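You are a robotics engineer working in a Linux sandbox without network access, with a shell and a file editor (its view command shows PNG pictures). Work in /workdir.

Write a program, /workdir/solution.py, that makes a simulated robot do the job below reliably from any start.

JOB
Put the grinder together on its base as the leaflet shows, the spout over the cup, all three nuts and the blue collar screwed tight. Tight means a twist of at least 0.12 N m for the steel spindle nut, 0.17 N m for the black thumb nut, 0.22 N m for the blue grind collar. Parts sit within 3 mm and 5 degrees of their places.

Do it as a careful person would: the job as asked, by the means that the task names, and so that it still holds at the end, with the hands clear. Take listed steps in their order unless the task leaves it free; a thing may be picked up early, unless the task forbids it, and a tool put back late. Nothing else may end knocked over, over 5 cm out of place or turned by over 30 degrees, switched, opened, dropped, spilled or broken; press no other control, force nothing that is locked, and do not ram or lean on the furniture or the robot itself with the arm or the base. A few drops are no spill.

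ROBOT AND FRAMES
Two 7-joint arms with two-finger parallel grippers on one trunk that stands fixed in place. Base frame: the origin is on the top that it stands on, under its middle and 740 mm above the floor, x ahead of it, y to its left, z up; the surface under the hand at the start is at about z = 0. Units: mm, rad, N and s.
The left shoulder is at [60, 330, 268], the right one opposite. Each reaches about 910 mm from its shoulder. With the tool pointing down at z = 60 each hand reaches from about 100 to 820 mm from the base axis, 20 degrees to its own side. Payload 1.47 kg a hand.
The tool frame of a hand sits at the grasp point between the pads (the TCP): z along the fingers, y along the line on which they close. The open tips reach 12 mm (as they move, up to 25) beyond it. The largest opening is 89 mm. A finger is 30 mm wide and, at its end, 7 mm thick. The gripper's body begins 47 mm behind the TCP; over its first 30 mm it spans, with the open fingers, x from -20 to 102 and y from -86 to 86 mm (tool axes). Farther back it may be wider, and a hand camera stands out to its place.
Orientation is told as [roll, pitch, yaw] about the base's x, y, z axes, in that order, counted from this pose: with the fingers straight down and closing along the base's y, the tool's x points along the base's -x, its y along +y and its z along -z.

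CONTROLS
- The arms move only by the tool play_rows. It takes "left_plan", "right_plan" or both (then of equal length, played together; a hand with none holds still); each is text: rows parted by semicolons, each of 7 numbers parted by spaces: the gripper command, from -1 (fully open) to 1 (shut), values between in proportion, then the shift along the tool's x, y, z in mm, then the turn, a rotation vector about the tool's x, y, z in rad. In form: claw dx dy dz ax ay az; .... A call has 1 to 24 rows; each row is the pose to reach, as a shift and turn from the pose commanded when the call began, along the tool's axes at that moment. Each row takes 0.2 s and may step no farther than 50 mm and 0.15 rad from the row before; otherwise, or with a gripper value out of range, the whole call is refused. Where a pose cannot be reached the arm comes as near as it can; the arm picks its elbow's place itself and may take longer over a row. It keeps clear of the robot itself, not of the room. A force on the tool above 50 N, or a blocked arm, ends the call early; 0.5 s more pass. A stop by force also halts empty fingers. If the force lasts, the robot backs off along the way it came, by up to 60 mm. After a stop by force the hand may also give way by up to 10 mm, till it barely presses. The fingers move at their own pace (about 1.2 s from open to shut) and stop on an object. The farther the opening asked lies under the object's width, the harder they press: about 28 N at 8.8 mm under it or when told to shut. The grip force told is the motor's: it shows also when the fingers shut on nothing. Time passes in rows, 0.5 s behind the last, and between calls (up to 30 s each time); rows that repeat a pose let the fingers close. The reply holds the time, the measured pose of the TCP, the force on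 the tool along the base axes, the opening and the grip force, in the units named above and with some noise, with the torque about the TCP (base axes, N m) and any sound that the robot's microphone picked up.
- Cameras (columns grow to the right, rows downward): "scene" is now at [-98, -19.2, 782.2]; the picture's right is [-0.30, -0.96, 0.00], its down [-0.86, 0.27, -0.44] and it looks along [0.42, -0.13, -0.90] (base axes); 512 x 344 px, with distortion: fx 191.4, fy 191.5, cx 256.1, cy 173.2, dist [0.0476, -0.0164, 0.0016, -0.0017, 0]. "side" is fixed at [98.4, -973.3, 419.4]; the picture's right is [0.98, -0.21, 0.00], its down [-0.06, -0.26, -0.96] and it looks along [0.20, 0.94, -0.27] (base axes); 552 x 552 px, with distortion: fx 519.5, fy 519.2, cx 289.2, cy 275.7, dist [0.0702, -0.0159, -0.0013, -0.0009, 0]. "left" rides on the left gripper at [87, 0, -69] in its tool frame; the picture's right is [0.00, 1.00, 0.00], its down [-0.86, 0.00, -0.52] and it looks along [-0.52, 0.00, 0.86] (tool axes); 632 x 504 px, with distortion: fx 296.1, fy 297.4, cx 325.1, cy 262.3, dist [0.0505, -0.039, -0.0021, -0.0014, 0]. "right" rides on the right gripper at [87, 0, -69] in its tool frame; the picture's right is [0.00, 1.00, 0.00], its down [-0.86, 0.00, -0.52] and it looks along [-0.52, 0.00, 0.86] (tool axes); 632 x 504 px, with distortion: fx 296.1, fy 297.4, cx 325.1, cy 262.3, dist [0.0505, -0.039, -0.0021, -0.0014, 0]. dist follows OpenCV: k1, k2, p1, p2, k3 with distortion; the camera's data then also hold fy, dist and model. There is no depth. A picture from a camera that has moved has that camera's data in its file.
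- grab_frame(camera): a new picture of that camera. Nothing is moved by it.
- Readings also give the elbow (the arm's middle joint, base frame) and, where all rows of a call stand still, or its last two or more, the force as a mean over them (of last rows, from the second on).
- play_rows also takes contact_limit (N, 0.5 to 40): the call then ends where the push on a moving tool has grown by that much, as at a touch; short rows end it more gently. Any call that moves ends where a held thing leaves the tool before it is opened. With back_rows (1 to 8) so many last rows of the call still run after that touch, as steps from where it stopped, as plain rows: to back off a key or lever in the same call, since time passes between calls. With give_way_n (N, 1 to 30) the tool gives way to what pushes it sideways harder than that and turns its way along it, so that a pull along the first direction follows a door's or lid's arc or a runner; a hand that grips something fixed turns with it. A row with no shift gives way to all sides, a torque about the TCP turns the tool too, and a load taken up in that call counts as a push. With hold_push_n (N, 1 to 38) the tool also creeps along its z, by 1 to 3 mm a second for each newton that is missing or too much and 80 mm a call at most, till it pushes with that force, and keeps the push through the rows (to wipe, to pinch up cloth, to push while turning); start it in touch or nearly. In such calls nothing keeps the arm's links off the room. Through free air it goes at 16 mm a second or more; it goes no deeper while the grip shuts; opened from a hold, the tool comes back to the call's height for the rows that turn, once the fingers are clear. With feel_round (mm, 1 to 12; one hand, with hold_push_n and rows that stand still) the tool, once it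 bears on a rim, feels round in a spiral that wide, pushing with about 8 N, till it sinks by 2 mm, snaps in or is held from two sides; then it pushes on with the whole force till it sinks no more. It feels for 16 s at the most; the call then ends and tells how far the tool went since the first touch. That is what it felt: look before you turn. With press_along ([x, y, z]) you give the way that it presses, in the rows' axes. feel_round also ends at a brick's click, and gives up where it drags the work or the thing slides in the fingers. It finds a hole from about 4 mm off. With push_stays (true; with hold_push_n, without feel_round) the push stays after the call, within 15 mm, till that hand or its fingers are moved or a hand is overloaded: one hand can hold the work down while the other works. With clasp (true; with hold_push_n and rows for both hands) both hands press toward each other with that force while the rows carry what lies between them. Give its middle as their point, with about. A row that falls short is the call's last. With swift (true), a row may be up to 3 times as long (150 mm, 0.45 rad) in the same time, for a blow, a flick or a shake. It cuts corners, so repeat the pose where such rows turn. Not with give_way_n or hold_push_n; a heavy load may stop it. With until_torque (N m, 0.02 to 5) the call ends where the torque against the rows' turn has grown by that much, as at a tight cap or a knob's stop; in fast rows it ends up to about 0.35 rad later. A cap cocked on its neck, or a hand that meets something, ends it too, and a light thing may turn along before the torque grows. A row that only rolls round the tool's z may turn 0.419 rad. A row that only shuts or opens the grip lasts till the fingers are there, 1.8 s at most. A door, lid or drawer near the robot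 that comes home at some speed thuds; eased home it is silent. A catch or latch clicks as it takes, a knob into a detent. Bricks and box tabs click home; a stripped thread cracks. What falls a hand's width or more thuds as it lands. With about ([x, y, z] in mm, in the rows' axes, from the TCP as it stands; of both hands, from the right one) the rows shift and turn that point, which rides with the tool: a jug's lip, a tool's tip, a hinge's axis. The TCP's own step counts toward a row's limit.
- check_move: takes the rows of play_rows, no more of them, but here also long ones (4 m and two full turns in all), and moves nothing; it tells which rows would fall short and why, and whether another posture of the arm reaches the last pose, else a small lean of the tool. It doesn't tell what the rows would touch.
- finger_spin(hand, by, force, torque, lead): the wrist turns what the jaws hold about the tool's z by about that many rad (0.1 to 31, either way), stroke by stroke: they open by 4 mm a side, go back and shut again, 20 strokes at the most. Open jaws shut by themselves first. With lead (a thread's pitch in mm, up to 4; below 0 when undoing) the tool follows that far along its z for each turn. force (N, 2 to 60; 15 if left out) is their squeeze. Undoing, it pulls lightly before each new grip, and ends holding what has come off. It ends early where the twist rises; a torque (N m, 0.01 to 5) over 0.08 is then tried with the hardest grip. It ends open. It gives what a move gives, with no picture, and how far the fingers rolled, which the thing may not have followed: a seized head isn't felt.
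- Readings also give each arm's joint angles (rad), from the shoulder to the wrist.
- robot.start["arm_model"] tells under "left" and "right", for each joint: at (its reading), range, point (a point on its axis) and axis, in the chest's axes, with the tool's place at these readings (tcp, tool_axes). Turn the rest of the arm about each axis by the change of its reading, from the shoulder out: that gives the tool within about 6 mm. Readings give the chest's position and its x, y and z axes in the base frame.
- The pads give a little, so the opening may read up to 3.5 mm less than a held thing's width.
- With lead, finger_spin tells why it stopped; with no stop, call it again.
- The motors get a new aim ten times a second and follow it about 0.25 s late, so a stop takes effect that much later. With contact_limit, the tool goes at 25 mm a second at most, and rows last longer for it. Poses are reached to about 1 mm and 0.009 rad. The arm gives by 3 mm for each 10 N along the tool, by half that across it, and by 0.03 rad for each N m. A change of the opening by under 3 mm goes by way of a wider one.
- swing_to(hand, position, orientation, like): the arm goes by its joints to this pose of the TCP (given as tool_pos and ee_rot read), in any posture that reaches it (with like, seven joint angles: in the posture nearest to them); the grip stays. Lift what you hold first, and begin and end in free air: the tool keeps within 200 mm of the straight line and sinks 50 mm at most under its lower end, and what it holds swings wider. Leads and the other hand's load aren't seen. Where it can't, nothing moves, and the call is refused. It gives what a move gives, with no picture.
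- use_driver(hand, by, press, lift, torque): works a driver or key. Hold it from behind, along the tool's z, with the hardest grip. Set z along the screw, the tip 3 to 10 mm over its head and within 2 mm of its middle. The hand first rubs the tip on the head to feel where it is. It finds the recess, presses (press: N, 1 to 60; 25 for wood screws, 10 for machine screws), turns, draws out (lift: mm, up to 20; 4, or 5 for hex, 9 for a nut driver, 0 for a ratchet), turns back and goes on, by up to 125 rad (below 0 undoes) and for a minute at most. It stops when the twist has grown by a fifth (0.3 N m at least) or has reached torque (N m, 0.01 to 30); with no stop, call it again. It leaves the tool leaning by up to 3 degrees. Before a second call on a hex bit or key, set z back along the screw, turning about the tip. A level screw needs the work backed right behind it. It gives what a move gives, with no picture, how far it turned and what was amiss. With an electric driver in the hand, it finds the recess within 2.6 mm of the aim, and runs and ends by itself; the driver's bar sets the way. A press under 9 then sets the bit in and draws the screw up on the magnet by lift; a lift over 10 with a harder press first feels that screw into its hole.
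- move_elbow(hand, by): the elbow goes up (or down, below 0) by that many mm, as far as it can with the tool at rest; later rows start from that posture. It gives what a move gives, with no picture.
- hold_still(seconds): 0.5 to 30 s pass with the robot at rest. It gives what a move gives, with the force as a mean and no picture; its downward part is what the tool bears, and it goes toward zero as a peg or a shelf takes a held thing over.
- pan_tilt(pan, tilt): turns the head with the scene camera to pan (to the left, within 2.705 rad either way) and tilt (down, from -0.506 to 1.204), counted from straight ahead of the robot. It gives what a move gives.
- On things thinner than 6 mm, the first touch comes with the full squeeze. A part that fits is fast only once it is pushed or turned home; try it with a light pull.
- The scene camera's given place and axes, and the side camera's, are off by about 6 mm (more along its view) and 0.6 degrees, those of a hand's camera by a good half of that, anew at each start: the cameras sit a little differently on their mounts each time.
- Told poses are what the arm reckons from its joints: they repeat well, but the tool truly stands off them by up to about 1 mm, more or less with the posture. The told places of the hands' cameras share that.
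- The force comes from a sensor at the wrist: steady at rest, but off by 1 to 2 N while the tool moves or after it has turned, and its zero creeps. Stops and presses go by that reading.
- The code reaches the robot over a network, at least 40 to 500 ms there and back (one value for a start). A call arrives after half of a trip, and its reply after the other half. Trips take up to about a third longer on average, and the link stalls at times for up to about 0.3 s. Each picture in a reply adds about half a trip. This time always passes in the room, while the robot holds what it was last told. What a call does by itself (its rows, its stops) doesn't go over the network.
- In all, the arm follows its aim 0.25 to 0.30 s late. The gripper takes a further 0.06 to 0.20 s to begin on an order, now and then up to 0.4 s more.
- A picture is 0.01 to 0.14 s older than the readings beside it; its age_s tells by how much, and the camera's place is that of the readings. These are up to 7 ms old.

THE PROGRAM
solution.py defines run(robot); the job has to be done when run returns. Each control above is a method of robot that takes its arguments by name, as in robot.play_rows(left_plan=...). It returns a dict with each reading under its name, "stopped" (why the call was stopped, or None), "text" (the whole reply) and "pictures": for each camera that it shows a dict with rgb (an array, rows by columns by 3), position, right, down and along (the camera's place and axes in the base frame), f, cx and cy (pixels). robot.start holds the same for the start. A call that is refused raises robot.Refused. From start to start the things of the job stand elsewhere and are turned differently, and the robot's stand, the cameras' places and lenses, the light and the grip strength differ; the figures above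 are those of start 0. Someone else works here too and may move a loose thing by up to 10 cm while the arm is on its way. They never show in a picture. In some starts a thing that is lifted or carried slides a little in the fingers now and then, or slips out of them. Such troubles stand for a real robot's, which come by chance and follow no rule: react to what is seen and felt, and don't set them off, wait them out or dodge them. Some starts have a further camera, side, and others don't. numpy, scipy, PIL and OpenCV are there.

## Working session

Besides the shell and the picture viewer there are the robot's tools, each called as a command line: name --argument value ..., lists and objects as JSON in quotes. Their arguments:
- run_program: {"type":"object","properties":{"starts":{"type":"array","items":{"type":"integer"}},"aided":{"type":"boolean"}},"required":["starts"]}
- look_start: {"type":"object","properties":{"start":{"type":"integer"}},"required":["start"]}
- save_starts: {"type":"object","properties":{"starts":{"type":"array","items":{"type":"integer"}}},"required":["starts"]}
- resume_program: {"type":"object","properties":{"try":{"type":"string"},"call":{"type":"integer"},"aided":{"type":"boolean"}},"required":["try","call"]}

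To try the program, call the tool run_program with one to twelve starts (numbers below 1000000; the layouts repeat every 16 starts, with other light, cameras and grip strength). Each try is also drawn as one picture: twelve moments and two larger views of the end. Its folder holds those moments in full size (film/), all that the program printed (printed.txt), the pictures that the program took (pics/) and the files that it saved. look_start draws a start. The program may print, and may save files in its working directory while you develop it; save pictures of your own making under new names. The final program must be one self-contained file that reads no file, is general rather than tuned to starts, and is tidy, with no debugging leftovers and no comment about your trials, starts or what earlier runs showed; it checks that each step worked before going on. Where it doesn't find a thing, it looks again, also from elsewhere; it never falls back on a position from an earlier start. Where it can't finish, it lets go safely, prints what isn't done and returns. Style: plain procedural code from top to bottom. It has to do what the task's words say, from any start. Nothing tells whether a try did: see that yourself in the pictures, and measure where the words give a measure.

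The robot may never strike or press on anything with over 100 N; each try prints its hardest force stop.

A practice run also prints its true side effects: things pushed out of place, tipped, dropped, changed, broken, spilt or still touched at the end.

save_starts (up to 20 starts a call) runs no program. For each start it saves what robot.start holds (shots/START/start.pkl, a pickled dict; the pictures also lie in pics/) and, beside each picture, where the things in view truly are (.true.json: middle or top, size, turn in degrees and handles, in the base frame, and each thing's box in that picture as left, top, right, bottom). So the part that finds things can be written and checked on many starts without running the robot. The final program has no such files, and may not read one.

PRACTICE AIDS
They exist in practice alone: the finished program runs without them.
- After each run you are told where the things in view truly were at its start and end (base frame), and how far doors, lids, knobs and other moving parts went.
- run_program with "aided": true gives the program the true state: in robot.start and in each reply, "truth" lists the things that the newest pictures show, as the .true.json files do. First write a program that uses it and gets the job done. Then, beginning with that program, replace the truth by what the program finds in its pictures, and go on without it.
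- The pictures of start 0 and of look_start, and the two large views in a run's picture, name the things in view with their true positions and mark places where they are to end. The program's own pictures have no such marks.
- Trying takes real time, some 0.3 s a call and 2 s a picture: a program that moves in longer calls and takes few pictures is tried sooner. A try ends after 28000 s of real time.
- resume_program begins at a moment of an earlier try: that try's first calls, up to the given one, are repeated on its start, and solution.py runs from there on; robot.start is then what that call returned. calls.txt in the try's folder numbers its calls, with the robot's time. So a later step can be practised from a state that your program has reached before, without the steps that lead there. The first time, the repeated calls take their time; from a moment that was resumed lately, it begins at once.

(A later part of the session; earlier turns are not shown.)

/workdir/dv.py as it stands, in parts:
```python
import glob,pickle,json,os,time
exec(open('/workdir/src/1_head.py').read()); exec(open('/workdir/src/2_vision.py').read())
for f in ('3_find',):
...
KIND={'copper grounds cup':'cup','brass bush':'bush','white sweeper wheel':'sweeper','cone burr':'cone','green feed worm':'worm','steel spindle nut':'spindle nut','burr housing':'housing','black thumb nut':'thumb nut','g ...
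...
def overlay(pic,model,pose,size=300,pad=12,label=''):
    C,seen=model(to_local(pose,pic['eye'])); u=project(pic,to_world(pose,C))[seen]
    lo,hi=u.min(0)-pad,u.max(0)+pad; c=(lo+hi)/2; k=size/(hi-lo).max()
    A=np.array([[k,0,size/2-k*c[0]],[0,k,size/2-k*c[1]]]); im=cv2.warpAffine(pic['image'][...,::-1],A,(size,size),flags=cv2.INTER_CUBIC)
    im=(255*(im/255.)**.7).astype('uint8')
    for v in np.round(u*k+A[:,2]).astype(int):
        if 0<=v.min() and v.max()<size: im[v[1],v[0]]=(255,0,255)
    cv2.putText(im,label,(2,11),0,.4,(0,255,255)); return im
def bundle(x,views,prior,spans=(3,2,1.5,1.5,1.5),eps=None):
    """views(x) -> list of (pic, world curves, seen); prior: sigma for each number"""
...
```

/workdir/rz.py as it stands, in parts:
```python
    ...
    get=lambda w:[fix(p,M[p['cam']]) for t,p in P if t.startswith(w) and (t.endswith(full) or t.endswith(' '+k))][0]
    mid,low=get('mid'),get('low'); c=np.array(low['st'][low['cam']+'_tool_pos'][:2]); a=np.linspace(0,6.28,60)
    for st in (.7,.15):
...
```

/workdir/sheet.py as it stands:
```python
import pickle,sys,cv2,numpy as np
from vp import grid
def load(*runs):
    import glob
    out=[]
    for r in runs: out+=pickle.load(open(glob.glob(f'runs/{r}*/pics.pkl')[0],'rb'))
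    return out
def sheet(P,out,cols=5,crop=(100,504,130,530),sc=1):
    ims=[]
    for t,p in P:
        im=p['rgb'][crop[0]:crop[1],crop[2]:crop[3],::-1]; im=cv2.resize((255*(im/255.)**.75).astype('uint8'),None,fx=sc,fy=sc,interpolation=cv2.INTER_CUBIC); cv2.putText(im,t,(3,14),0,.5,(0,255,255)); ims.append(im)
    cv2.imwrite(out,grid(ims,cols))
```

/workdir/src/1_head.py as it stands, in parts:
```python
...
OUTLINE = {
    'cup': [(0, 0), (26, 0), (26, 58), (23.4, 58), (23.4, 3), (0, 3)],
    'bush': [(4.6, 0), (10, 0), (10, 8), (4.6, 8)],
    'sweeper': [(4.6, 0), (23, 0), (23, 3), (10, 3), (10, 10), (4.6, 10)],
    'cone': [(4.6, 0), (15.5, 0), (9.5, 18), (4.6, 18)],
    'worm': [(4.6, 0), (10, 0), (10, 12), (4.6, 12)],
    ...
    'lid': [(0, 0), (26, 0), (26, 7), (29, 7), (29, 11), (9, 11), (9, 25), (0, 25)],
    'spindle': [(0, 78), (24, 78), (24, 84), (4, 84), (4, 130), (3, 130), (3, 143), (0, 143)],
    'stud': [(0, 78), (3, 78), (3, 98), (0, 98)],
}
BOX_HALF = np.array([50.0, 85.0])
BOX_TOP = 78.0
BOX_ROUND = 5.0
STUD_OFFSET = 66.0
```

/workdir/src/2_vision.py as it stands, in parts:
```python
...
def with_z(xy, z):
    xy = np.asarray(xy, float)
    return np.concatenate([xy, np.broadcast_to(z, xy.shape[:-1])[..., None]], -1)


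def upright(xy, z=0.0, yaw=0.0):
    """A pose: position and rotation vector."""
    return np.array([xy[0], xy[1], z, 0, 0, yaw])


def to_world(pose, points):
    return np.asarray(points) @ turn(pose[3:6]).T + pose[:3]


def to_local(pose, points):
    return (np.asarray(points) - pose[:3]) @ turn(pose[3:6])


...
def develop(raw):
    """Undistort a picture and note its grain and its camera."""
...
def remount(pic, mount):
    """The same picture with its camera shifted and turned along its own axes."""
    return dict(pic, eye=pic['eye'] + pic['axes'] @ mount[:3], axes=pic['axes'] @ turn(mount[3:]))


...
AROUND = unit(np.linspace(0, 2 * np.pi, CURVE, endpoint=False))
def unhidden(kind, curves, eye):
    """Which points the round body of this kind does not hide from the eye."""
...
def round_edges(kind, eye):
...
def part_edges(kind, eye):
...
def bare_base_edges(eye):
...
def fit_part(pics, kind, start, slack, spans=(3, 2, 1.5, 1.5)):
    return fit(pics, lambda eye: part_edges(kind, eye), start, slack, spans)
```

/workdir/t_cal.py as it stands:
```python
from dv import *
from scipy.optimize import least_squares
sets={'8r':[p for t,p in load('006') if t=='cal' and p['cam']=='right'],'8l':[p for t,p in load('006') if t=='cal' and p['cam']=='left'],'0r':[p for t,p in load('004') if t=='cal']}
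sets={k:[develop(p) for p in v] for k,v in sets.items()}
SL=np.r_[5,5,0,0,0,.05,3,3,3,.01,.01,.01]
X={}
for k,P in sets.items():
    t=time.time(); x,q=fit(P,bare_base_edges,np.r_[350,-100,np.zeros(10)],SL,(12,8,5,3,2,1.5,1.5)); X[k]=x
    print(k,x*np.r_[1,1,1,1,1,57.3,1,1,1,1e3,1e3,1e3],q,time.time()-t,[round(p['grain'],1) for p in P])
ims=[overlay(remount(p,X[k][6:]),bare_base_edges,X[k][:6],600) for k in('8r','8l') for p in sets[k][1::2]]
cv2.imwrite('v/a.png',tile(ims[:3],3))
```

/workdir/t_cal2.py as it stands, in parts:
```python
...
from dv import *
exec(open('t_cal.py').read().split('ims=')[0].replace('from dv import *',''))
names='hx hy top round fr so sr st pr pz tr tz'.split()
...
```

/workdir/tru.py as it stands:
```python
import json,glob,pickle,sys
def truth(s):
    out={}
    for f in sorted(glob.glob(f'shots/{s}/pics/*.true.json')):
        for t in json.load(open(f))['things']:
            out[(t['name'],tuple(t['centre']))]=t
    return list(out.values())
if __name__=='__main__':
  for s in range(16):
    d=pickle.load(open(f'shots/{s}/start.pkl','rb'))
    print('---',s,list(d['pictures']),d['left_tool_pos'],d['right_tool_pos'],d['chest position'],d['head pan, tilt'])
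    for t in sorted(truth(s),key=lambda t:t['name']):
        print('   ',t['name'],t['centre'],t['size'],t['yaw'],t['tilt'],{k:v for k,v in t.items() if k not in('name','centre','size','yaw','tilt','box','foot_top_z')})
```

```bash
cd /workdir && cut -c1-300 runs/008*/printed.txt | sed -n 1,75p; sed -n '/^def run/,$p' runs/008*/solution.py
```

```text
 stroke 0 t=212.3 p=[350.2, -100.2, 165.4] F=[0.3, -0.1, 0.5] T=[0.05, 0.03, 0.06] gap=20.9 gf=28.1 :: stopped in row 8 (right hand): the torque grew by the amount asked; the commanded pose is now the measured one
   foot z 138.3 [-0.002, 0.004, 1.382]
final t=217.5 rt=27 p=[350.2, -100.1, 165.3] e=[-0.002, 0.003, 0.7] F=[-0.5, -0.3, 0.1] T=[0.05, -0.06, 0.05] gap=20.9 gf=27.7 q=[0.216, -0.276, 0.443, 2.489, 0.145, 0.911, 2.995] stop=None :: right joints allow a turn about the tool's z of: [0.698, -6.283] []
held t=218.6 p=[350.2, -100.1, 165.3] F=[-0.3, -0.2, 0.2] T=[0.02, -0.05, 0.04] gap=20.9 gf=27.6 :: 
open t=219.8 p=[350.2, -100.1, 165.3] F=[0.0, -0.2, 0.2] T=[0.01, -0.01, 0.04] gap=30.1 gf=0.1 :: 
[{'name': 'steel spindle nut', 'centre': [350.0, -100.0, 145.0], 'size': [21.0, 21.0, 13.0], 'yaw': 67.0, 'tilt': 0, 'foot_top_z': [138.0, 151.0]}]
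housing 0.5569631151414652 223 [430.59 126.25 161.83   1.24]
shut t=240.0 p=[430.9, 125.8, 53.3] F=[0.0, -0.2, 0.0] T=[0.1, 0.0, -0.02] gap=58.9 gf=27.4 :: 
housing 0.3700716723961471 93 [428.98 126.87 161.43  -0.11]
lifted t=242.1 p=[429.4, 126.7, 239.4] F=[0.1, 0.2, -2.3] T=[-0.03, 0.04, 0.01] gap=58.9 gf=27.8 :: 
down t=251.3 p=[349.8, -100.1, 131.6] F=[1.0, 0.4, 1.8] T=[0.0, -0.02, 0.03] gap=58.9 gf=26.9 :: 
   foot z 78.3
[{'name': 'burr housing', 'centre': [328.0, -100.0, 106.0], 'size': [158.0, 102.0, 56.0], 'yaw': -90.0, 'tilt': 0, 'foot_top_z': [78.0, 134.0]}]
at black thumb nut t=268.4 p=[243.3, 214.0, 28.9] F=[-0.2, -0.1, -0.6] T=[0.02, -0.03, 0.0] gap=39.6 gf=0.1 :: 
shut t=269.9 p=[243.2, 214.0, 28.9] F=[0.0, 0.0, -0.3] T=[0.0, 0.02, 0.01] gap=23.6 gf=27.9 :: 
lifted t=271.9 p=[242.3, 214.7, 214.9] F=[-0.1, -0.2, -0.7] T=[0.04, -0.01, 0.0] gap=23.6 gf=28.0 :: 
down t=279.6 p=[350.0, -34.6, 121.2] F=[0.4, -1.1, 0.8] T=[0.0, 0.01, 0.02] gap=23.6 gf=28.1 :: stopped in row 6 (left hand): the force on the tool changed by as much as was asked; the commanded pose now lies on the row's line, as far along as the tool got
   foot z 92.30000000000001
push t=280.8 p=[350.1, -34.7, 121.2] F=[-0.9, 0.9, 4.7] T=[0.13, 0.15, 0.02] gap=23.6 gf=28.1 :: 
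   foot z 92.30000000000001
 stroke 0 t=284.3 p=[350.4, -34.3, 120.3] F=[0.4, -0.3, 3.6] T=[0.14, 0.11, 0.02] gap=23.6 gf=27.6 :: 
   foot z 91.4 [0.0, -0.002, -0.272]
 back t=287.8 p=[350.5, -34.7, 120.0] F=[0.2, -0.3, -0.4] T=[0.04, 0.03, 0.0] gap=32.8 gf=0.0 :: 
 stroke 1 t=293.0 p=[350.4, -34.5, 119.0] F=[0.9, -1.1, 1.5] T=[0.14, 0.07, 0.02] gap=23.9 gf=27.5 :: 
   foot z 90.1 [0.0, 0.002, -0.267]
 back t=296.4 p=[350.0, -34.8, 118.8] F=[-0.1, -0.6, 0.2] T=[0.08, -0.02, 0.0] gap=32.8 gf=0.0 :: 
 stroke 2 t=301.9 p=[350.6, -34.5, 117.8] F=[3.0, -1.6, 3.0] T=[0.2, 0.08, -0.01] gap=23.2 gf=27.9 :: 
   foot z 88.9 [0.003, 0.0, -0.269]
 back t=305.3 p=[349.6, -34.2, 117.0] F=[0.0, -0.2, -0.3] T=[0.02, 0.0, -0.02] gap=33.7 gf=0.1 :: 
 stroke 3 t=309.8 p=[350.3, -34.5, 116.2] F=[1.4, -0.7, 1.3] T=[0.12, 0.13, 0.01] gap=23.9 gf=27.8 :: 
   foot z 87.3 [0.0, -0.003, -0.268]
 back t=313.3 p=[350.0, -34.3, 116.0] F=[-0.3, -0.2, 0.5] T=[0.04, -0.04, -0.01] gap=32.8 gf=0.1 :: 
 stroke 4 t=317.6 p=[350.4, -34.5, 115.4] F=[0.1, 0.1, 4.0] T=[0.16, 0.12, 0.02] gap=23.6 gf=28.3 :: 
   foot z 86.5 [0.004, 0.002, -0.271]
 back t=321.0 p=[350.2, -34.3, 114.3] F=[0.2, -0.1, -0.3] T=[0.02, 0.04, 0.0] gap=32.8 gf=0.0 :: 
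 stroke 5 t=325.9 p=[350.3, -34.3, 113.2] F=[0.0, -0.7, 1.2] T=[0.02, 0.01, -0.02] gap=23.6 gf=27.8 :: stopped in row 12 (left hand): the torque grew by the amount asked; the commanded pose is now the measured one
   foot z 84.3 [-0.007, 0.003, 0.082]
final t=332.4 rt=304 p=[350.3, -34.5, 113.1] e=[-0.007, 0.003, -0.6] F=[0.2, -0.4, 0.0] T=[0.08, 0.01, 0.01] gap=23.2 gf=28.2 q=[0.213, 0.192, 0.696, 2.215, -0.164, 0.787, -2.724] stop=None :: left joints allow a turn about the tool's z of: [0.349, -5.934] []
held t=333.4 p=[350.3, -34.5, 113.1] F=[0.5, -0.8, -0.1] T=[0.05, 0.08, 0.0] gap=23.2 gf=28.0 :: 
open t=334.9 p=[350.3, -34.5, 113.0] F=[0.5, -0.5, 0.0] T=[0.08, 0.08, 0.0] gap=33.1 gf=0.0 :: 
[{'name': 'black thumb nut', 'centre': [350.0, -34.0, 95.0], 'size': [24.0, 24.0, 15.0], 'yaw': 104.0, 'tilt': 0, 'foot_top_z': [88.0, 103.0]}, {'name': 'black thumb nut', 'centre': [299.0, 175.0, 8.0], 'size': [24.0, 24.0, 15.0], 'yaw': -18.0, 'tilt': 0, 'foot_top_z': [0.0, 15.0]}]
at black thumb nut t=349.6 p=[299.1, 175.6, 28.8] F=[0.0, -0.2, 0.5] T=[0.04, 0.0, 0.01] gap=40.3 gf=0.1 :: 
shut t=351.4 p=[299.0, 175.6, 28.9] F=[0.1, -0.2, 0.5] T=[0.03, 0.02, 0.01] gap=23.2 gf=27.6 :: 
lifted t=353.3 p=[297.4, 174.2, 214.4] F=[0.1, 0.1, -0.3] T=[-0.03, 0.02, 0.0] gap=23.2 gf=27.9 :: 
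down t=361.3 p=[348.9, -166.0, 127.5] F=[0.3, -1.0, 0.0] T=[-0.07, -0.06, 0.0] gap=23.2 gf=27.9 :: stopped in row 4 (left hand): the force on the tool changed by as much as was asked; the commanded pose now lies on the row's line, as far along as the tool got
   foot z 98.6
push t=362.6 p=[349.4, -166.6, 126.7] F=[-0.3, -1.6, 3.3] T=[-0.06, -0.06, -0.01] gap=23.2 gf=28.1 :: 
   foot z 97.80000000000001
 stroke 0 t=367.0 p=[351.1, -166.8, 120.3] F=[5.0, -6.7, 1.0] T=[0.19, -0.1, -0.01] gap=23.2 gf=27.8 :: 
   foot z 91.4 [-0.005, -0.003, -0.413]
 back t=370.6 p=[348.4, -165.7, 118.8] F=[-0.3, -0.2, -0.5] T=[0.03, -0.06, 0.0] gap=33.7 gf=0.0 :: 
 stroke 1 t=375.6 p=[350.0, -166.5, 118.4] F=[2.7, -4.7, 1.4] T=[0.25, -0.02, 0.03] gap=23.9 gf=27.3 :: 
   foot z 89.5 [-0.004, -0.003, -0.415]
 back t=379.0 p=[348.4, -165.8, 117.1] F=[0.0, 0.4, -0.3] T=[-0.06, -0.01, 0.0] gap=32.8 gf=0.0 :: 
 stroke 2 t=383.9 p=[349.9, -166.3, 116.2] F=[2.8, -4.5, 2.0] T=[0.13, 0.02, 0.01] gap=23.6 gf=28.2 :: 
   foot z 87.3 [-0.005, 0.0, -0.412]
 back t=387.6 p=[348.6, -165.6, 114.7] F=[0.0, -0.1, 0.5] T=[-0.01, 0.0, 0.0] gap=33.1 gf=0.1 :: 
 stroke 3 t=391.9 p=[349.5, -166.3, 114.3] F=[1.9, -4.2, 1.9] T=[0.2, 0.02, 0.0] gap=23.6 gf=27.8 :: 
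   foot z 85.4 [-0.003, -0.002, -0.417]
 back t=395.3 p=[349.5, -165.8, 113.1] F=[-0.7, -0.4, 0.5] T=[0.05, -0.1, -0.01] gap=33.1 gf=0.0 :: 
 stroke 4 t=397.9 p=[349.4, -166.7, 113.1] F=[-1.1, -0.3, 0.8] T=[0.1, -0.03, 0.01] gap=23.6 gf=28.0 :: stopped in row 5 (left hand): the torque grew by the amount asked; the commanded pose is now the measured one
   foot z 84.2 [-0.007, -0.002, -2.998]
final t=400.1 rt=487 p=[349.3, -166.7, 113.0] e=[-0.01, 0.0, 3.073] F=[-0.3, 0.0, 0.5] T=[-0.01, 0.04, -0.07] gap=23.6 gf=27.8 q=[0.873, 0.483, 0.202, 1.742, -0.124, 0.937, 1.058] stop=stopped in row 9 (left hand): the torque grew by the amount asked; the commanded pose is now the measured one :: le
held t=401.2 p=[349.3, -166.7, 113.0] F=[-0.2, -0.4, 0.4] T=[0.01, 0.0, -0.05] gap=23.6 gf=28.2 :: 
open t=402.7 p=[349.4, -166.9, 113.4] F=[0.0, -1.0, 1.1] T=[0.1, -0.02, 0.0] gap=32.4 gf=0.0 :: 
[{'name': 'black thumb nut', 'centre': [350.0, -34.0, 95.0], 'size': [24.0, 24.0, 15.0], 'yaw': 104.0, 'tilt': 0, 'foot_top_z': [88.0, 103.0]}, {'name': 'black thumb nut', 'centre': [349.0, -166.0, 97.0], 'size': [24.0, 24.0, 15.0], 'yaw': 60.0, 'tilt': 0, 'foot_top_z': [89.0, 104.0]}]
def run(robot):
    init(robot); h='right'; G['pickz']=27.1
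    B={'right':np.array([349.96,-101.0]),'left':np.array([349.07,-99.71])}
    M={'right':np.array([2.57,-1.55,1.59,-12.71e-3,1.42e-3,5.3e-3]),'left':np.array([-1.04,-0.73,-0.6,2.74e-3,0.77e-3,-7.82e-3])}
    screw(h,21,1,0.12,n=7)
    up(h,200,'steel'); park(h)
    h='left'; xy=B[h]
    hy=np.radians(72+90); c=np.array([451,119])+22*np.array([np.cos(hy),np.sin(hy)])
    yaw=hy; grip(h,76); P=[]
    goto(h,[*c,200],yaw); move(h,np.array([*c,130])-D(yaw)@[70,0,0],D(yaw)); P.append(fix(snap(h,'mid housing'),M[h]))
    move(h,[*c,100],D(yaw)); P.append(fix(snap(h,'low housing'),M[h]))
    x=fithousing(P,[*c,hy,0]); yaw=x[2]; z=32+tip(58)
    fine(h,[*x[:2],z+8],D(yaw)); move(h,[*x[:2],z],D(yaw),step=5,contact_limit=4); snap(h,'low housing'); grip(h,0); brief(h,'shut'); G['pickz']=pos(h)[2]
    x=fithousing([fix(snap(h,'shut housing'),M[h])],x)
    move(h,[*x[:2],240],D(yaw)); brief(h,'lifted'); snap(h,'held housing')
    put(h,'housing',xy,0,110,80,58); grip(h,70); up(h,220,'housing')
    for i,s in((0,1),(1,-1)):
        snap('scene')
        cs=[t for t in G['truth'] if t['name']=='black thumb nut']; k=int(np.argmin([t['centre'][2] for t in cs]))
        pick(h,'black thumb nut',azim(h,cs[k]['centre'])+np.pi,24,4,k)
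        st=xy+[0,66*s]; yaw=azim(h,st)+np.pi+2.0
        goto(h,[*st,215],yaw); fine(h,[*st,G['pickz']+108],D(yaw)); snap(h,'over thumb')
        down(h,st,G['pickz']+86,D(yaw),3)
        rows(h,[[1,0,0,0,0,0,0]]*3,hold_push_n=4); brief(h,'push'); print('   foot z',pos(h)[2]-G['pickz'])
        screw(h,24,1,0.2)
        up(h,220,'thumb')
    snap('scene')
```

```bash
cd /workdir && cat > t_cal3.py <<'E'
import dv
from dv import *
exec(open('t_cal.py').read().split('ims=')[0].replace('from dv import *',''))
names='hx hy top round fr so sr st pr pz tr tz fr0 ft'.split()
d0=[50,85,78,6,24,66,3,98,4,130,3,143,24,84]; N=len(d0)
def setd(d):
    dv.BOX_HALF=np.array(d[:2]); dv.BOX_TOP=d[2]; dv.BOX_ROUND=d[3]; dv.STUD_OFFSET=d[5]
    OUTLINE['spindle']=[(0,d[2]),(d[12],d[2]),(d[4],d[13]),(d[8],d[13]),(d[8],d[9]),(d[10],d[9]),(d[10],d[11]),(0,d[11])]
    OUTLINE['stud']=[(0,d[2]),(d[6],d[2]),(d[6],d[7]),(0,d[7])]
def run(keys):
    def views(x):
        setd(x[:N]); out=[]
        for j,k in enumerate(keys):
            y=x[N+12*j:N+12+12*j]
            for p in sets[k]:
                C,s=bare_base_edges(to_local(y,p['eye'])); out.append((remount(p,y[6:]),to_world(y,C),s))
        return out
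    pr=np.full(N,2.); pr[[2,5]]=0
    x,q=bundle(np.r_[d0,np.concatenate([X[k] for k in keys])],views,np.r_[pr,np.tile(SL,len(keys))])
    print(keys,dict(zip(names,x[:N].round(2).tolist())),q)
    for j,k in enumerate(keys): print('  ',k,x[N+12*j:N+12+12*j]*np.r_[1,1,1,1,1,57.3,1,1,1,1e3,1e3,1e3])
    return x
run(['0r']); run(['8r']); run(['8l']); x=run(['0r','8r','8l'])
setd(x[:N]); ims=[]
for j,k,i in((1,'8r',1),(2,'8l',1)):
    y=x[N+12*j:N+12+12*j]; p=remount(sets[k][i],y[6:]); print(p['eye'])
    ims.append(overlay(p,bare_base_edges,y[:6],900))
cv2.imwrite('v/a.png',tile(ims,2))
print([t for t in truth(2) if t['name']=='leaflet'])
E
python3 t_cal3.py
```

```text
8r [ 350.06 -101.23    0.      0.      0.      0.01    1.71    0.41    0.07   -4.29    6.45   -1.42] 0.634880130622613 0.20369958877563477 [np.float32(4.9), np.float32(4.9), np.float32(5.0), np.float32(4.7)]
8l [349.19 -99.61   0.     0.     0.    -0.07   0.    -1.25  -2.08  -2.24  -5.09  -8.89] 0.5569484538576065 0.194474458694458 [np.float32(3.7), np.float32(3.7), np.float32(3.7), np.float32(3.7)]
0r [ 350.11 -101.63    0.      0.      0.      0.29    1.4    -0.1    -2.42   -5.64    4.73   -0.81] 0.5899443345632288 0.6493027210235596 [np.float32(3.0), np.float32(3.0), np.float32(3.0), np.float32(3.0), np.float32(3.0), np.float32(3.0), np.float32(3.0), np.float32(3.0), np.float32(3.0), np.float32(3.0), np.float32(3.0), np.float32(3.0), np.float32(3.0), np.float32(3.0)]
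['0r'] {'hx': 49.41, 'hy': 84.53, 'top': 78.0, 'round': 7.64, 'fr': 24.6, 'so': 66.0, 'sr': 3.17, 'st': 96.2, 'pr': 3.67, 'pz': 128.55, 'tr': 3.2, 'tz': 140.75, 'fr0': 23.45, 'ft': 81.36} 0.6947063314083253
   0r [ 350.01 -101.57    0.      0.      0.      0.75    0.67   -0.65    0.19   -3.77    8.97   -6.84]
['8r'] {'hx': 49.52, 'hy': 84.69, 'top': 78.0, 'round': 7.81, 'fr': 24.51, 'so': 66.0, 'sr': 3.02, 'st': 96.74, 'pr': 3.9, 'pz': 129.85, 'tr': 2.92, 'tz': 141.51, 'fr0': 23.08, 'ft': 81.62} 0.7858564220825226
   8r [ 349.92 -101.2     0.      0.      0.      0.1     1.67   -0.08    2.45   -1.89    6.59   -2.42]
['8l'] {'hx': 49.34, 'hy': 84.47, 'top': 78.0, 'round': 7.39, 'fr': 23.36, 'so': 66.0, 'sr': 3.11, 'st': 96.53, 'pr': 4.01, 'pz': 129.35, 'tr': 3.18, 'tz': 140.63, 'fr0': 23.59, 'ft': 83.86} 0.7165749495262463
   8l [349.04 -99.76   0.     0.     0.    -0.03  -0.16  -1.97   0.23  -0.92  -3.96  -9.28]
['0r', '8r', '8l'] {'hx': 49.45, 'hy': 84.58, 'top': 78.0, 'round': 7.76, 'fr': 24.59, 'so': 66.0, 'sr': 3.13, 'st': 96.3, 'pr': 3.84, 'pz': 128.87, 'tr': 3.17, 'tz': 140.85, 'fr0': 23.38, 'ft': 81.38} 0.7098567572698725
   0r [ 350.   -101.58    0.      0.      0.      0.77    0.66   -0.57    0.17   -3.45    9.05   -7.06]
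   8r [ 349.87 -101.21    0.      0.      0.      0.16    1.45   -0.37    2.63   -2.93    7.66   -2.73]
   8l [349.06 -99.76   0.     0.     0.    -0.06  -0.04  -1.83   0.26  -0.1   -4.64  -8.96]
[417.78 -48.69 241.87]
[ 398.43 -172.37  242.53]
[{'name': 'leaflet', 'centre': [546.0, -95.0, 133.0], 'size': [420.0, 193.0, 265.0], 'yaw': -131.0, 'tilt': 0, 'foot_top_z': [0.0, 265.0], 'box': [61, 96, 269, 294]}]
```

View /workdir/v/a.png

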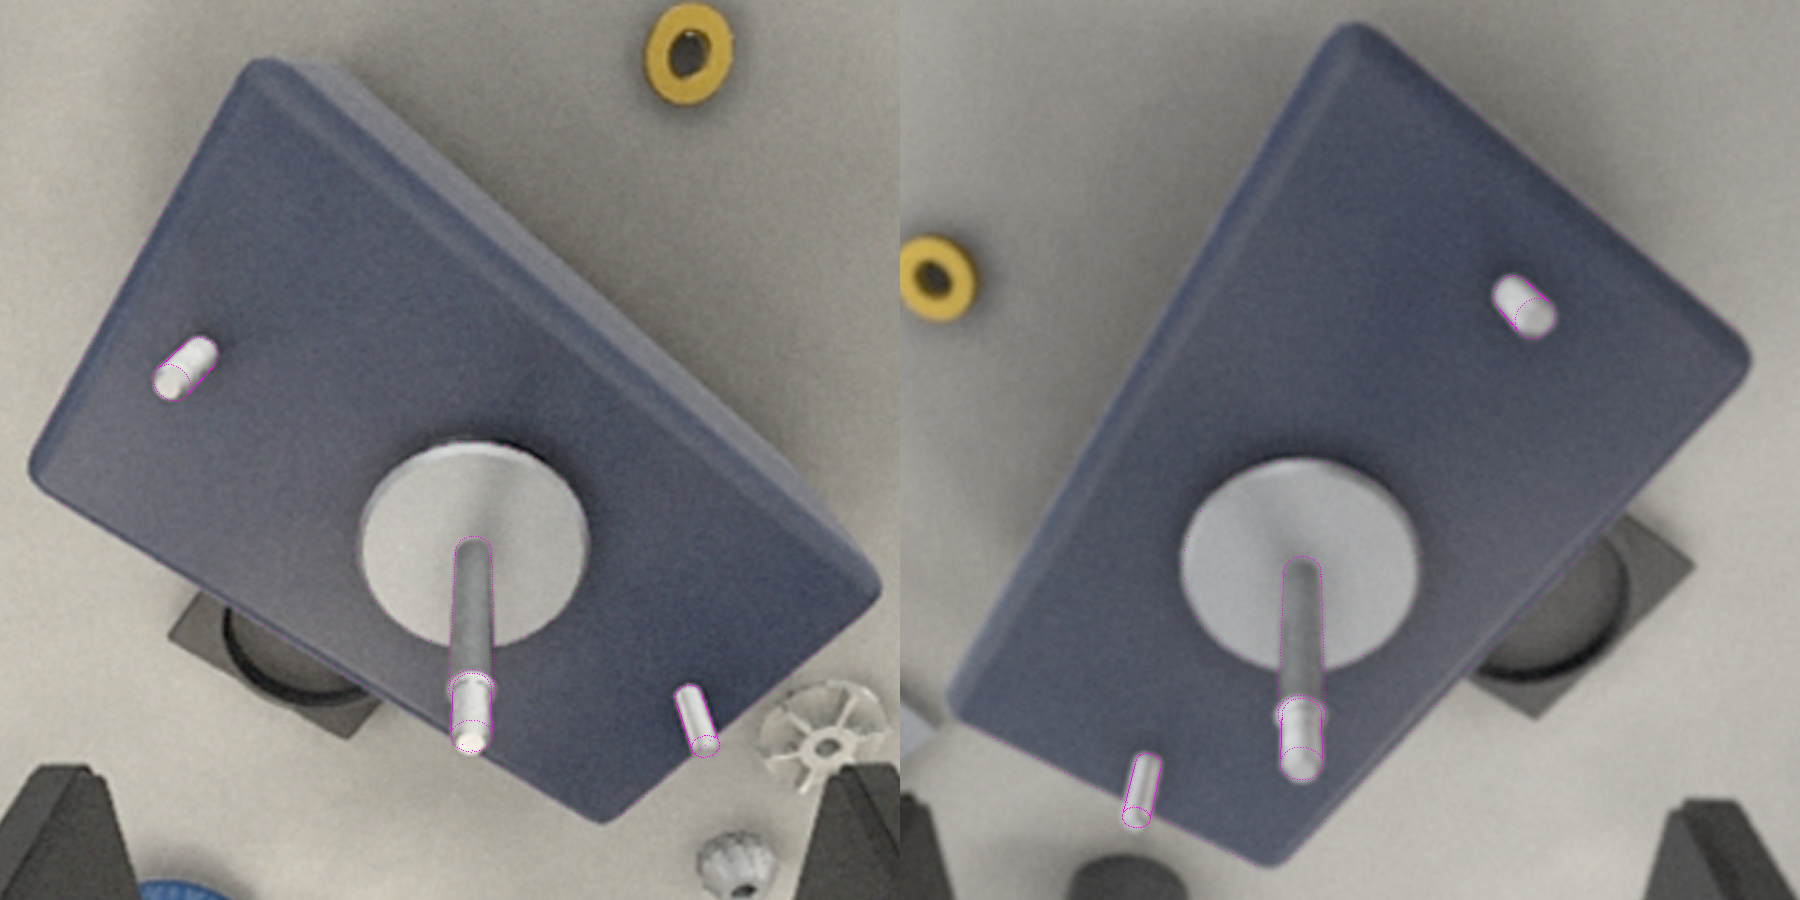

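```bash
cd /workdir && python3 - <<'E'
s=open('src/1_head.py').read()
s=s.replace("[(0, 78), (24, 78), (24, 84), (4, 84), (4, 130), (3, 130), (3, 143), (0, 143)]","[(0, 84), (3.9, 84), (3.9, 129), (3.1, 129), (3.1, 141), (0, 141)]")
s=s.replace("[(0, 78), (3, 78), (3, 98), (0, 98)]","[(0, 78), (3.1, 78), (3.1, 96.4), (0, 96.4)]").replace("[50.0, 85.0]","[49.5, 84.6]").replace("BOX_ROUND = 5.0","BOX_ROUND = 7.7")
open('src/1_head.py','w').write(s)
E
cat > t_out.py <<'E'
from dv import *
exec(open('t_cal.py').read().split('ims=')[0].replace('from dv import *',''))
M={'right':X['8r'][6:],'left':X['8l'][6:]}
pickle.dump(X,open('mounts.pkl','wb'))
P=load('006','008','009','010'); ims=[]
for name,kind in KIND.items():
    V=[(t,p) for t,p in P if t.split(' ')[0] in('hi','mid','low') and (t.endswith(name) or (kind=='housing' and t.endswith('housing')))][:3]
    pics=[remount(develop(p),M[p['cam']]) for t,p in V]
    tp=np.array(V[-1][1]['st'][V[-1][1]['cam']+'_tool_pos']); yaw=np.radians(161.5) if kind=='housing' else 0
    x,q=fit_part(pics,kind,upright(tp,0,yaw),[2,2,1,0,0,.05*(kind=='housing')],(4,3,2,1.5,1.5))
    cs=[c for c in dict.fromkeys(OUTLINE[kind]) if c[0]>0]; O=list(OUTLINE[kind]); out=[]
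    for j,c in enumerate(cs):
        def views(y):
            return [(p,with_z(y[0]*AROUND+x[:2],y[1]+x[2])[None],round_edges(kind,to_local(x,p['eye'])*[1,1,1])[1][j:j+1] if kind!='housing' else unhidden(kind,with_z(c[0]*AROUND,c[1])[None],p['eye']-x[:3])) for p in pics]
        n=sum(v[2].sum() for v in views(c))
        if n<15: out.append(f'{c}:hid'); continue
        y,qq=bundle(c,views,[1,1],(2,1.5,1.5)); out.append(f'{c}->({y[0]:.1f},{y[1]:.1f}) n{n} q{qq:.2f}')
    print(kind,(x[:3]-with_z(tp[:2],0)).round(2),round(q,2),[round(fit_part([p],kind,x,[1,1,0,0,0,0])[1],2) for p in pics],'\n    ','; '.join(out))
    ims+= [overlay(p,lambda e:part_edges(kind,e),x,260,6,kind) for p in pics[-2:]]
cv2.imwrite('v/a.png',tile(ims,7))
E
python3 t_out.py
```

```text
8r [ 349.85 -101.2     0.      0.      0.      0.13    1.56   -0.15    2.55   -2.23    7.08   -2.45] 0.7669541001929883 0.19010686874389648 [np.float32(4.9), np.float32(4.9), np.float32(5.0), np.float32(4.7)]
8l [349.06 -99.76   0.     0.     0.    -0.01  -0.16  -1.87   0.18  -0.47  -3.93  -9.6 ] 0.7143970984218516 0.19668817520141602 [np.float32(3.7), np.float32(3.7), np.float32(3.7), np.float32(3.7)]
0r [ 349.99 -101.58    0.      0.      0.      0.57    0.96   -0.54    0.1    -3.42    7.21   -4.06] 0.6853601347217744 0.6484959125518799 [np.float32(3.0), np.float32(3.0), np.float32(3.0), np.float32(3.0), np.float32(3.0), np.float32(3.0), np.float32(3.0), np.float32(3.0), np.float32(3.0), np.float32(3.0), np.float32(3.0), np.float32(3.0), np.float32(3.0), np.float32(3.0)]
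cup [-0.25  0.57 -0.71] 0.68 [np.float64(0.66), np.float64(0.73), np.float64(0.73)] 
     (26, 0)->(25.6,0.6) n50 q0.66; (26, 58)->(26.0,58.0) n144 q0.89; (23.4, 58)->(23.2,58.1) n144 q0.89; (23.4, 3)->(23.6,2.8) n69 q0.33
bush [ 0.08 -1.33 -1.01] 0.61 [np.float64(0.76), np.float64(0.58), np.float64(0.57)] 
     (4.6, 0)->(5.1,0.4) n58 q0.68; (10, 0)->(10.1,1.4) n71 q0.64; (10, 8)->(9.9,8.0) n144 q0.78; (4.6, 8)->(4.6,7.5) n144 q0.67
sweeper [-0.39 -0.49 -0.58] 0.73 [np.float64(0.81), np.float64(0.84), np.float64(0.62)] 
     (4.6, 0)->(4.5,0.4) n51 q0.74; (23, 0)->(23.0,0.1) n59 q0.87; (23, 3)->(23.0,3.2) n144 q0.78; (10, 3)->(9.8,2.9) n69 q0.64; (10, 10)->(10.0,9.7) n144 q0.80; (4.6, 10)->(4.4,9.4) n144 q0.82
cone [-0.3  -1.64 -0.53] 0.59 [np.float64(0.74), np.float64(0.59), np.float64(0.48)] 
     (4.6, 0)->(4.6,0.0) n38 q0.87; (15.5, 0)->(15.5,1.0) n118 q0.39; (9.5, 18)->(9.5,18.0) n144 q0.81; (4.6, 18)->(5.0,18.1) n144 q0.73
worm [ 0.46 -1.31  0.02] 0.55 [np.float64(0.73), np.float64(0.63), np.float64(0.49)] 
     (4.6, 0)->(4.7,0.0) n43 q0.68; (10, 0)->(10.0,0.1) n70 q0.57; (10, 12)->(10.3,11.7) n144 q0.55; (4.6, 12)->(4.4,12.5) n144 q0.72
spindle nut [-0.91 -1.2  -1.86] 0.54 [np.float64(0.6), np.float64(0.57), np.float64(0.48)] 
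     (3.2, 0)->(3.2,0.1) n39 q0.51; (10.2, 0)->(9.7,-0.5) n68 q0.51; (10.2, 13)->(10.0,13.1) n144 q0.57; (3.2, 13)->(3.1,13.3) n144 q0.63
housing [-0.54 -0.27  1.22] 0.61 [np.float64(0.73), np.float64(0.62), np.float64(0.54)] 
     (24.8, 0)->(24.8,-0.4) n72 q0.77; (29, 0)->(29.6,-0.3) n40 q0.42; (29, 56)->(29.3,55.5) n144 q0.36; (24.8, 56)->(25.6,54.8) n144 q0.55
thumb nut [-1.04  0.7  -0.91] 0.57 [np.float64(0.64), np.float64(0.66), np.float64(0.48)] 
     (3.2, 0)->(3.4,-0.0) n35 q0.70; (11.8, 0)->(11.2,-0.8) n69 q0.51; (11.8, 15)->(11.9,14.3) n144 q0.68; (3.2, 15)->(3.1,15.5) n144 q0.83
ring [-0.27  0.71 -0.48] 0.61 [np.float64(0.6), np.float64(0.7), np.float64(0.62)] 
     (17, 0)->(17.7,0.3) n40 q0.43; (24, 0)->(24.0,0.8) n36 q0.88; (24, 30):hid; (28.5, 30)->(28.5,30.2) n47 q0.57; (28.5, 38)->(28.5,38.1) n144 q0.81; (17.5, 38)->(17.6,37.8) n144 q0.49; (13.7, 18)->(13.7,17.0) n104 q0.67
collar [-0.29 -2.18 -1.4 ] 0.55 [np.float64(0.7), np.float64(0.64), np.float64(0.51)] 
     (30, 0)->(30.2,0.2) n15 q0.13; (34, 0)->(33.5,0.9) n38 q0.85; (34, 18)->(33.5,17.8) n126 q0.73; (27, 18)->(26.6,19.2) n47 q0.61; (27, 32)->(27.0,31.4) n144 q0.66; (21.5, 32)->(21.4,32.1) n144 q0.79; (21.5, 14)->(21.3,15.1) n87 q0.84; (30, 14):hid
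seal [-0.65  0.37 -0.69] 0.69 [np.float64(0.78), np.float64(0.8), np.float64(0.66)] 
     (17.8, 0)->(17.9,0.0) n80 q0.67; (21, 0):hid; (21, 8):hid; (24.5, 8)->(24.4,7.7) n53 q0.75; (24.5, 16)->(24.5,16.0) n144 q0.84; (17.8, 16)->(17.8,15.0) n144 q0.73
hopper [-0.34 -1.05 -0.48] 0.36 [np.float64(0.43), np.float64(0.31), np.float64(0.41)] 
     (14.5, 0)->(14.2,-0.0) n144 q0.35; (17, 0)->(16.5,-0.5) n144 q0.33; (17, 12)->(17.3,11.4) n144 q0.41; (22, 12)->(22.0,11.9) n144 q0.44; (29, 30)->(29.2,30.5) n144 q0.34; (29, 68)->(28.9,68.0) n144 q0.48; (26.8, 68)->(26.5,68.2) n144 q0.50; (26.8, 34)->(25.9,34.0) n144 q0.45; (22, 34)->(21.5,34.0) n144 q0.46; (14.5, 14)->(14.1,15.0) n144 q0.40
guard [-0.95  0.11 -0.82] 0.55 [np.float64(0.69), np.float64(0.7), np.float64(0.46)] 
     (7, 0)->(7.0,1.0) n73 q0.59; (7, 25)->(7.0,23.5) n144 q0.64; (20.5, 0)->(20.6,0.8) n96 q0.57; (25, 0)->(25.0,1.0) n55 q0.58; (25, 4)->(25.0,3.5) n139 q0.74; (20.5, 4)->(20.2,4.2) n137 q0.68
lid [ 0.28 -0.7  -0.66] 0.61 [np.float64(0.68), np.float64(0.75), np.float64(0.52)] 
     (26, 0):hid; (26, 7):hid; (29, 7)->(29.0,7.2) n48 q0.84; (29, 11)->(29.0,11.0) n144 q0.79; (9, 11)->(9.0,11.4) n71 q0.66; (9, 25)->(8.9,24.5) n144 q0.38
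```

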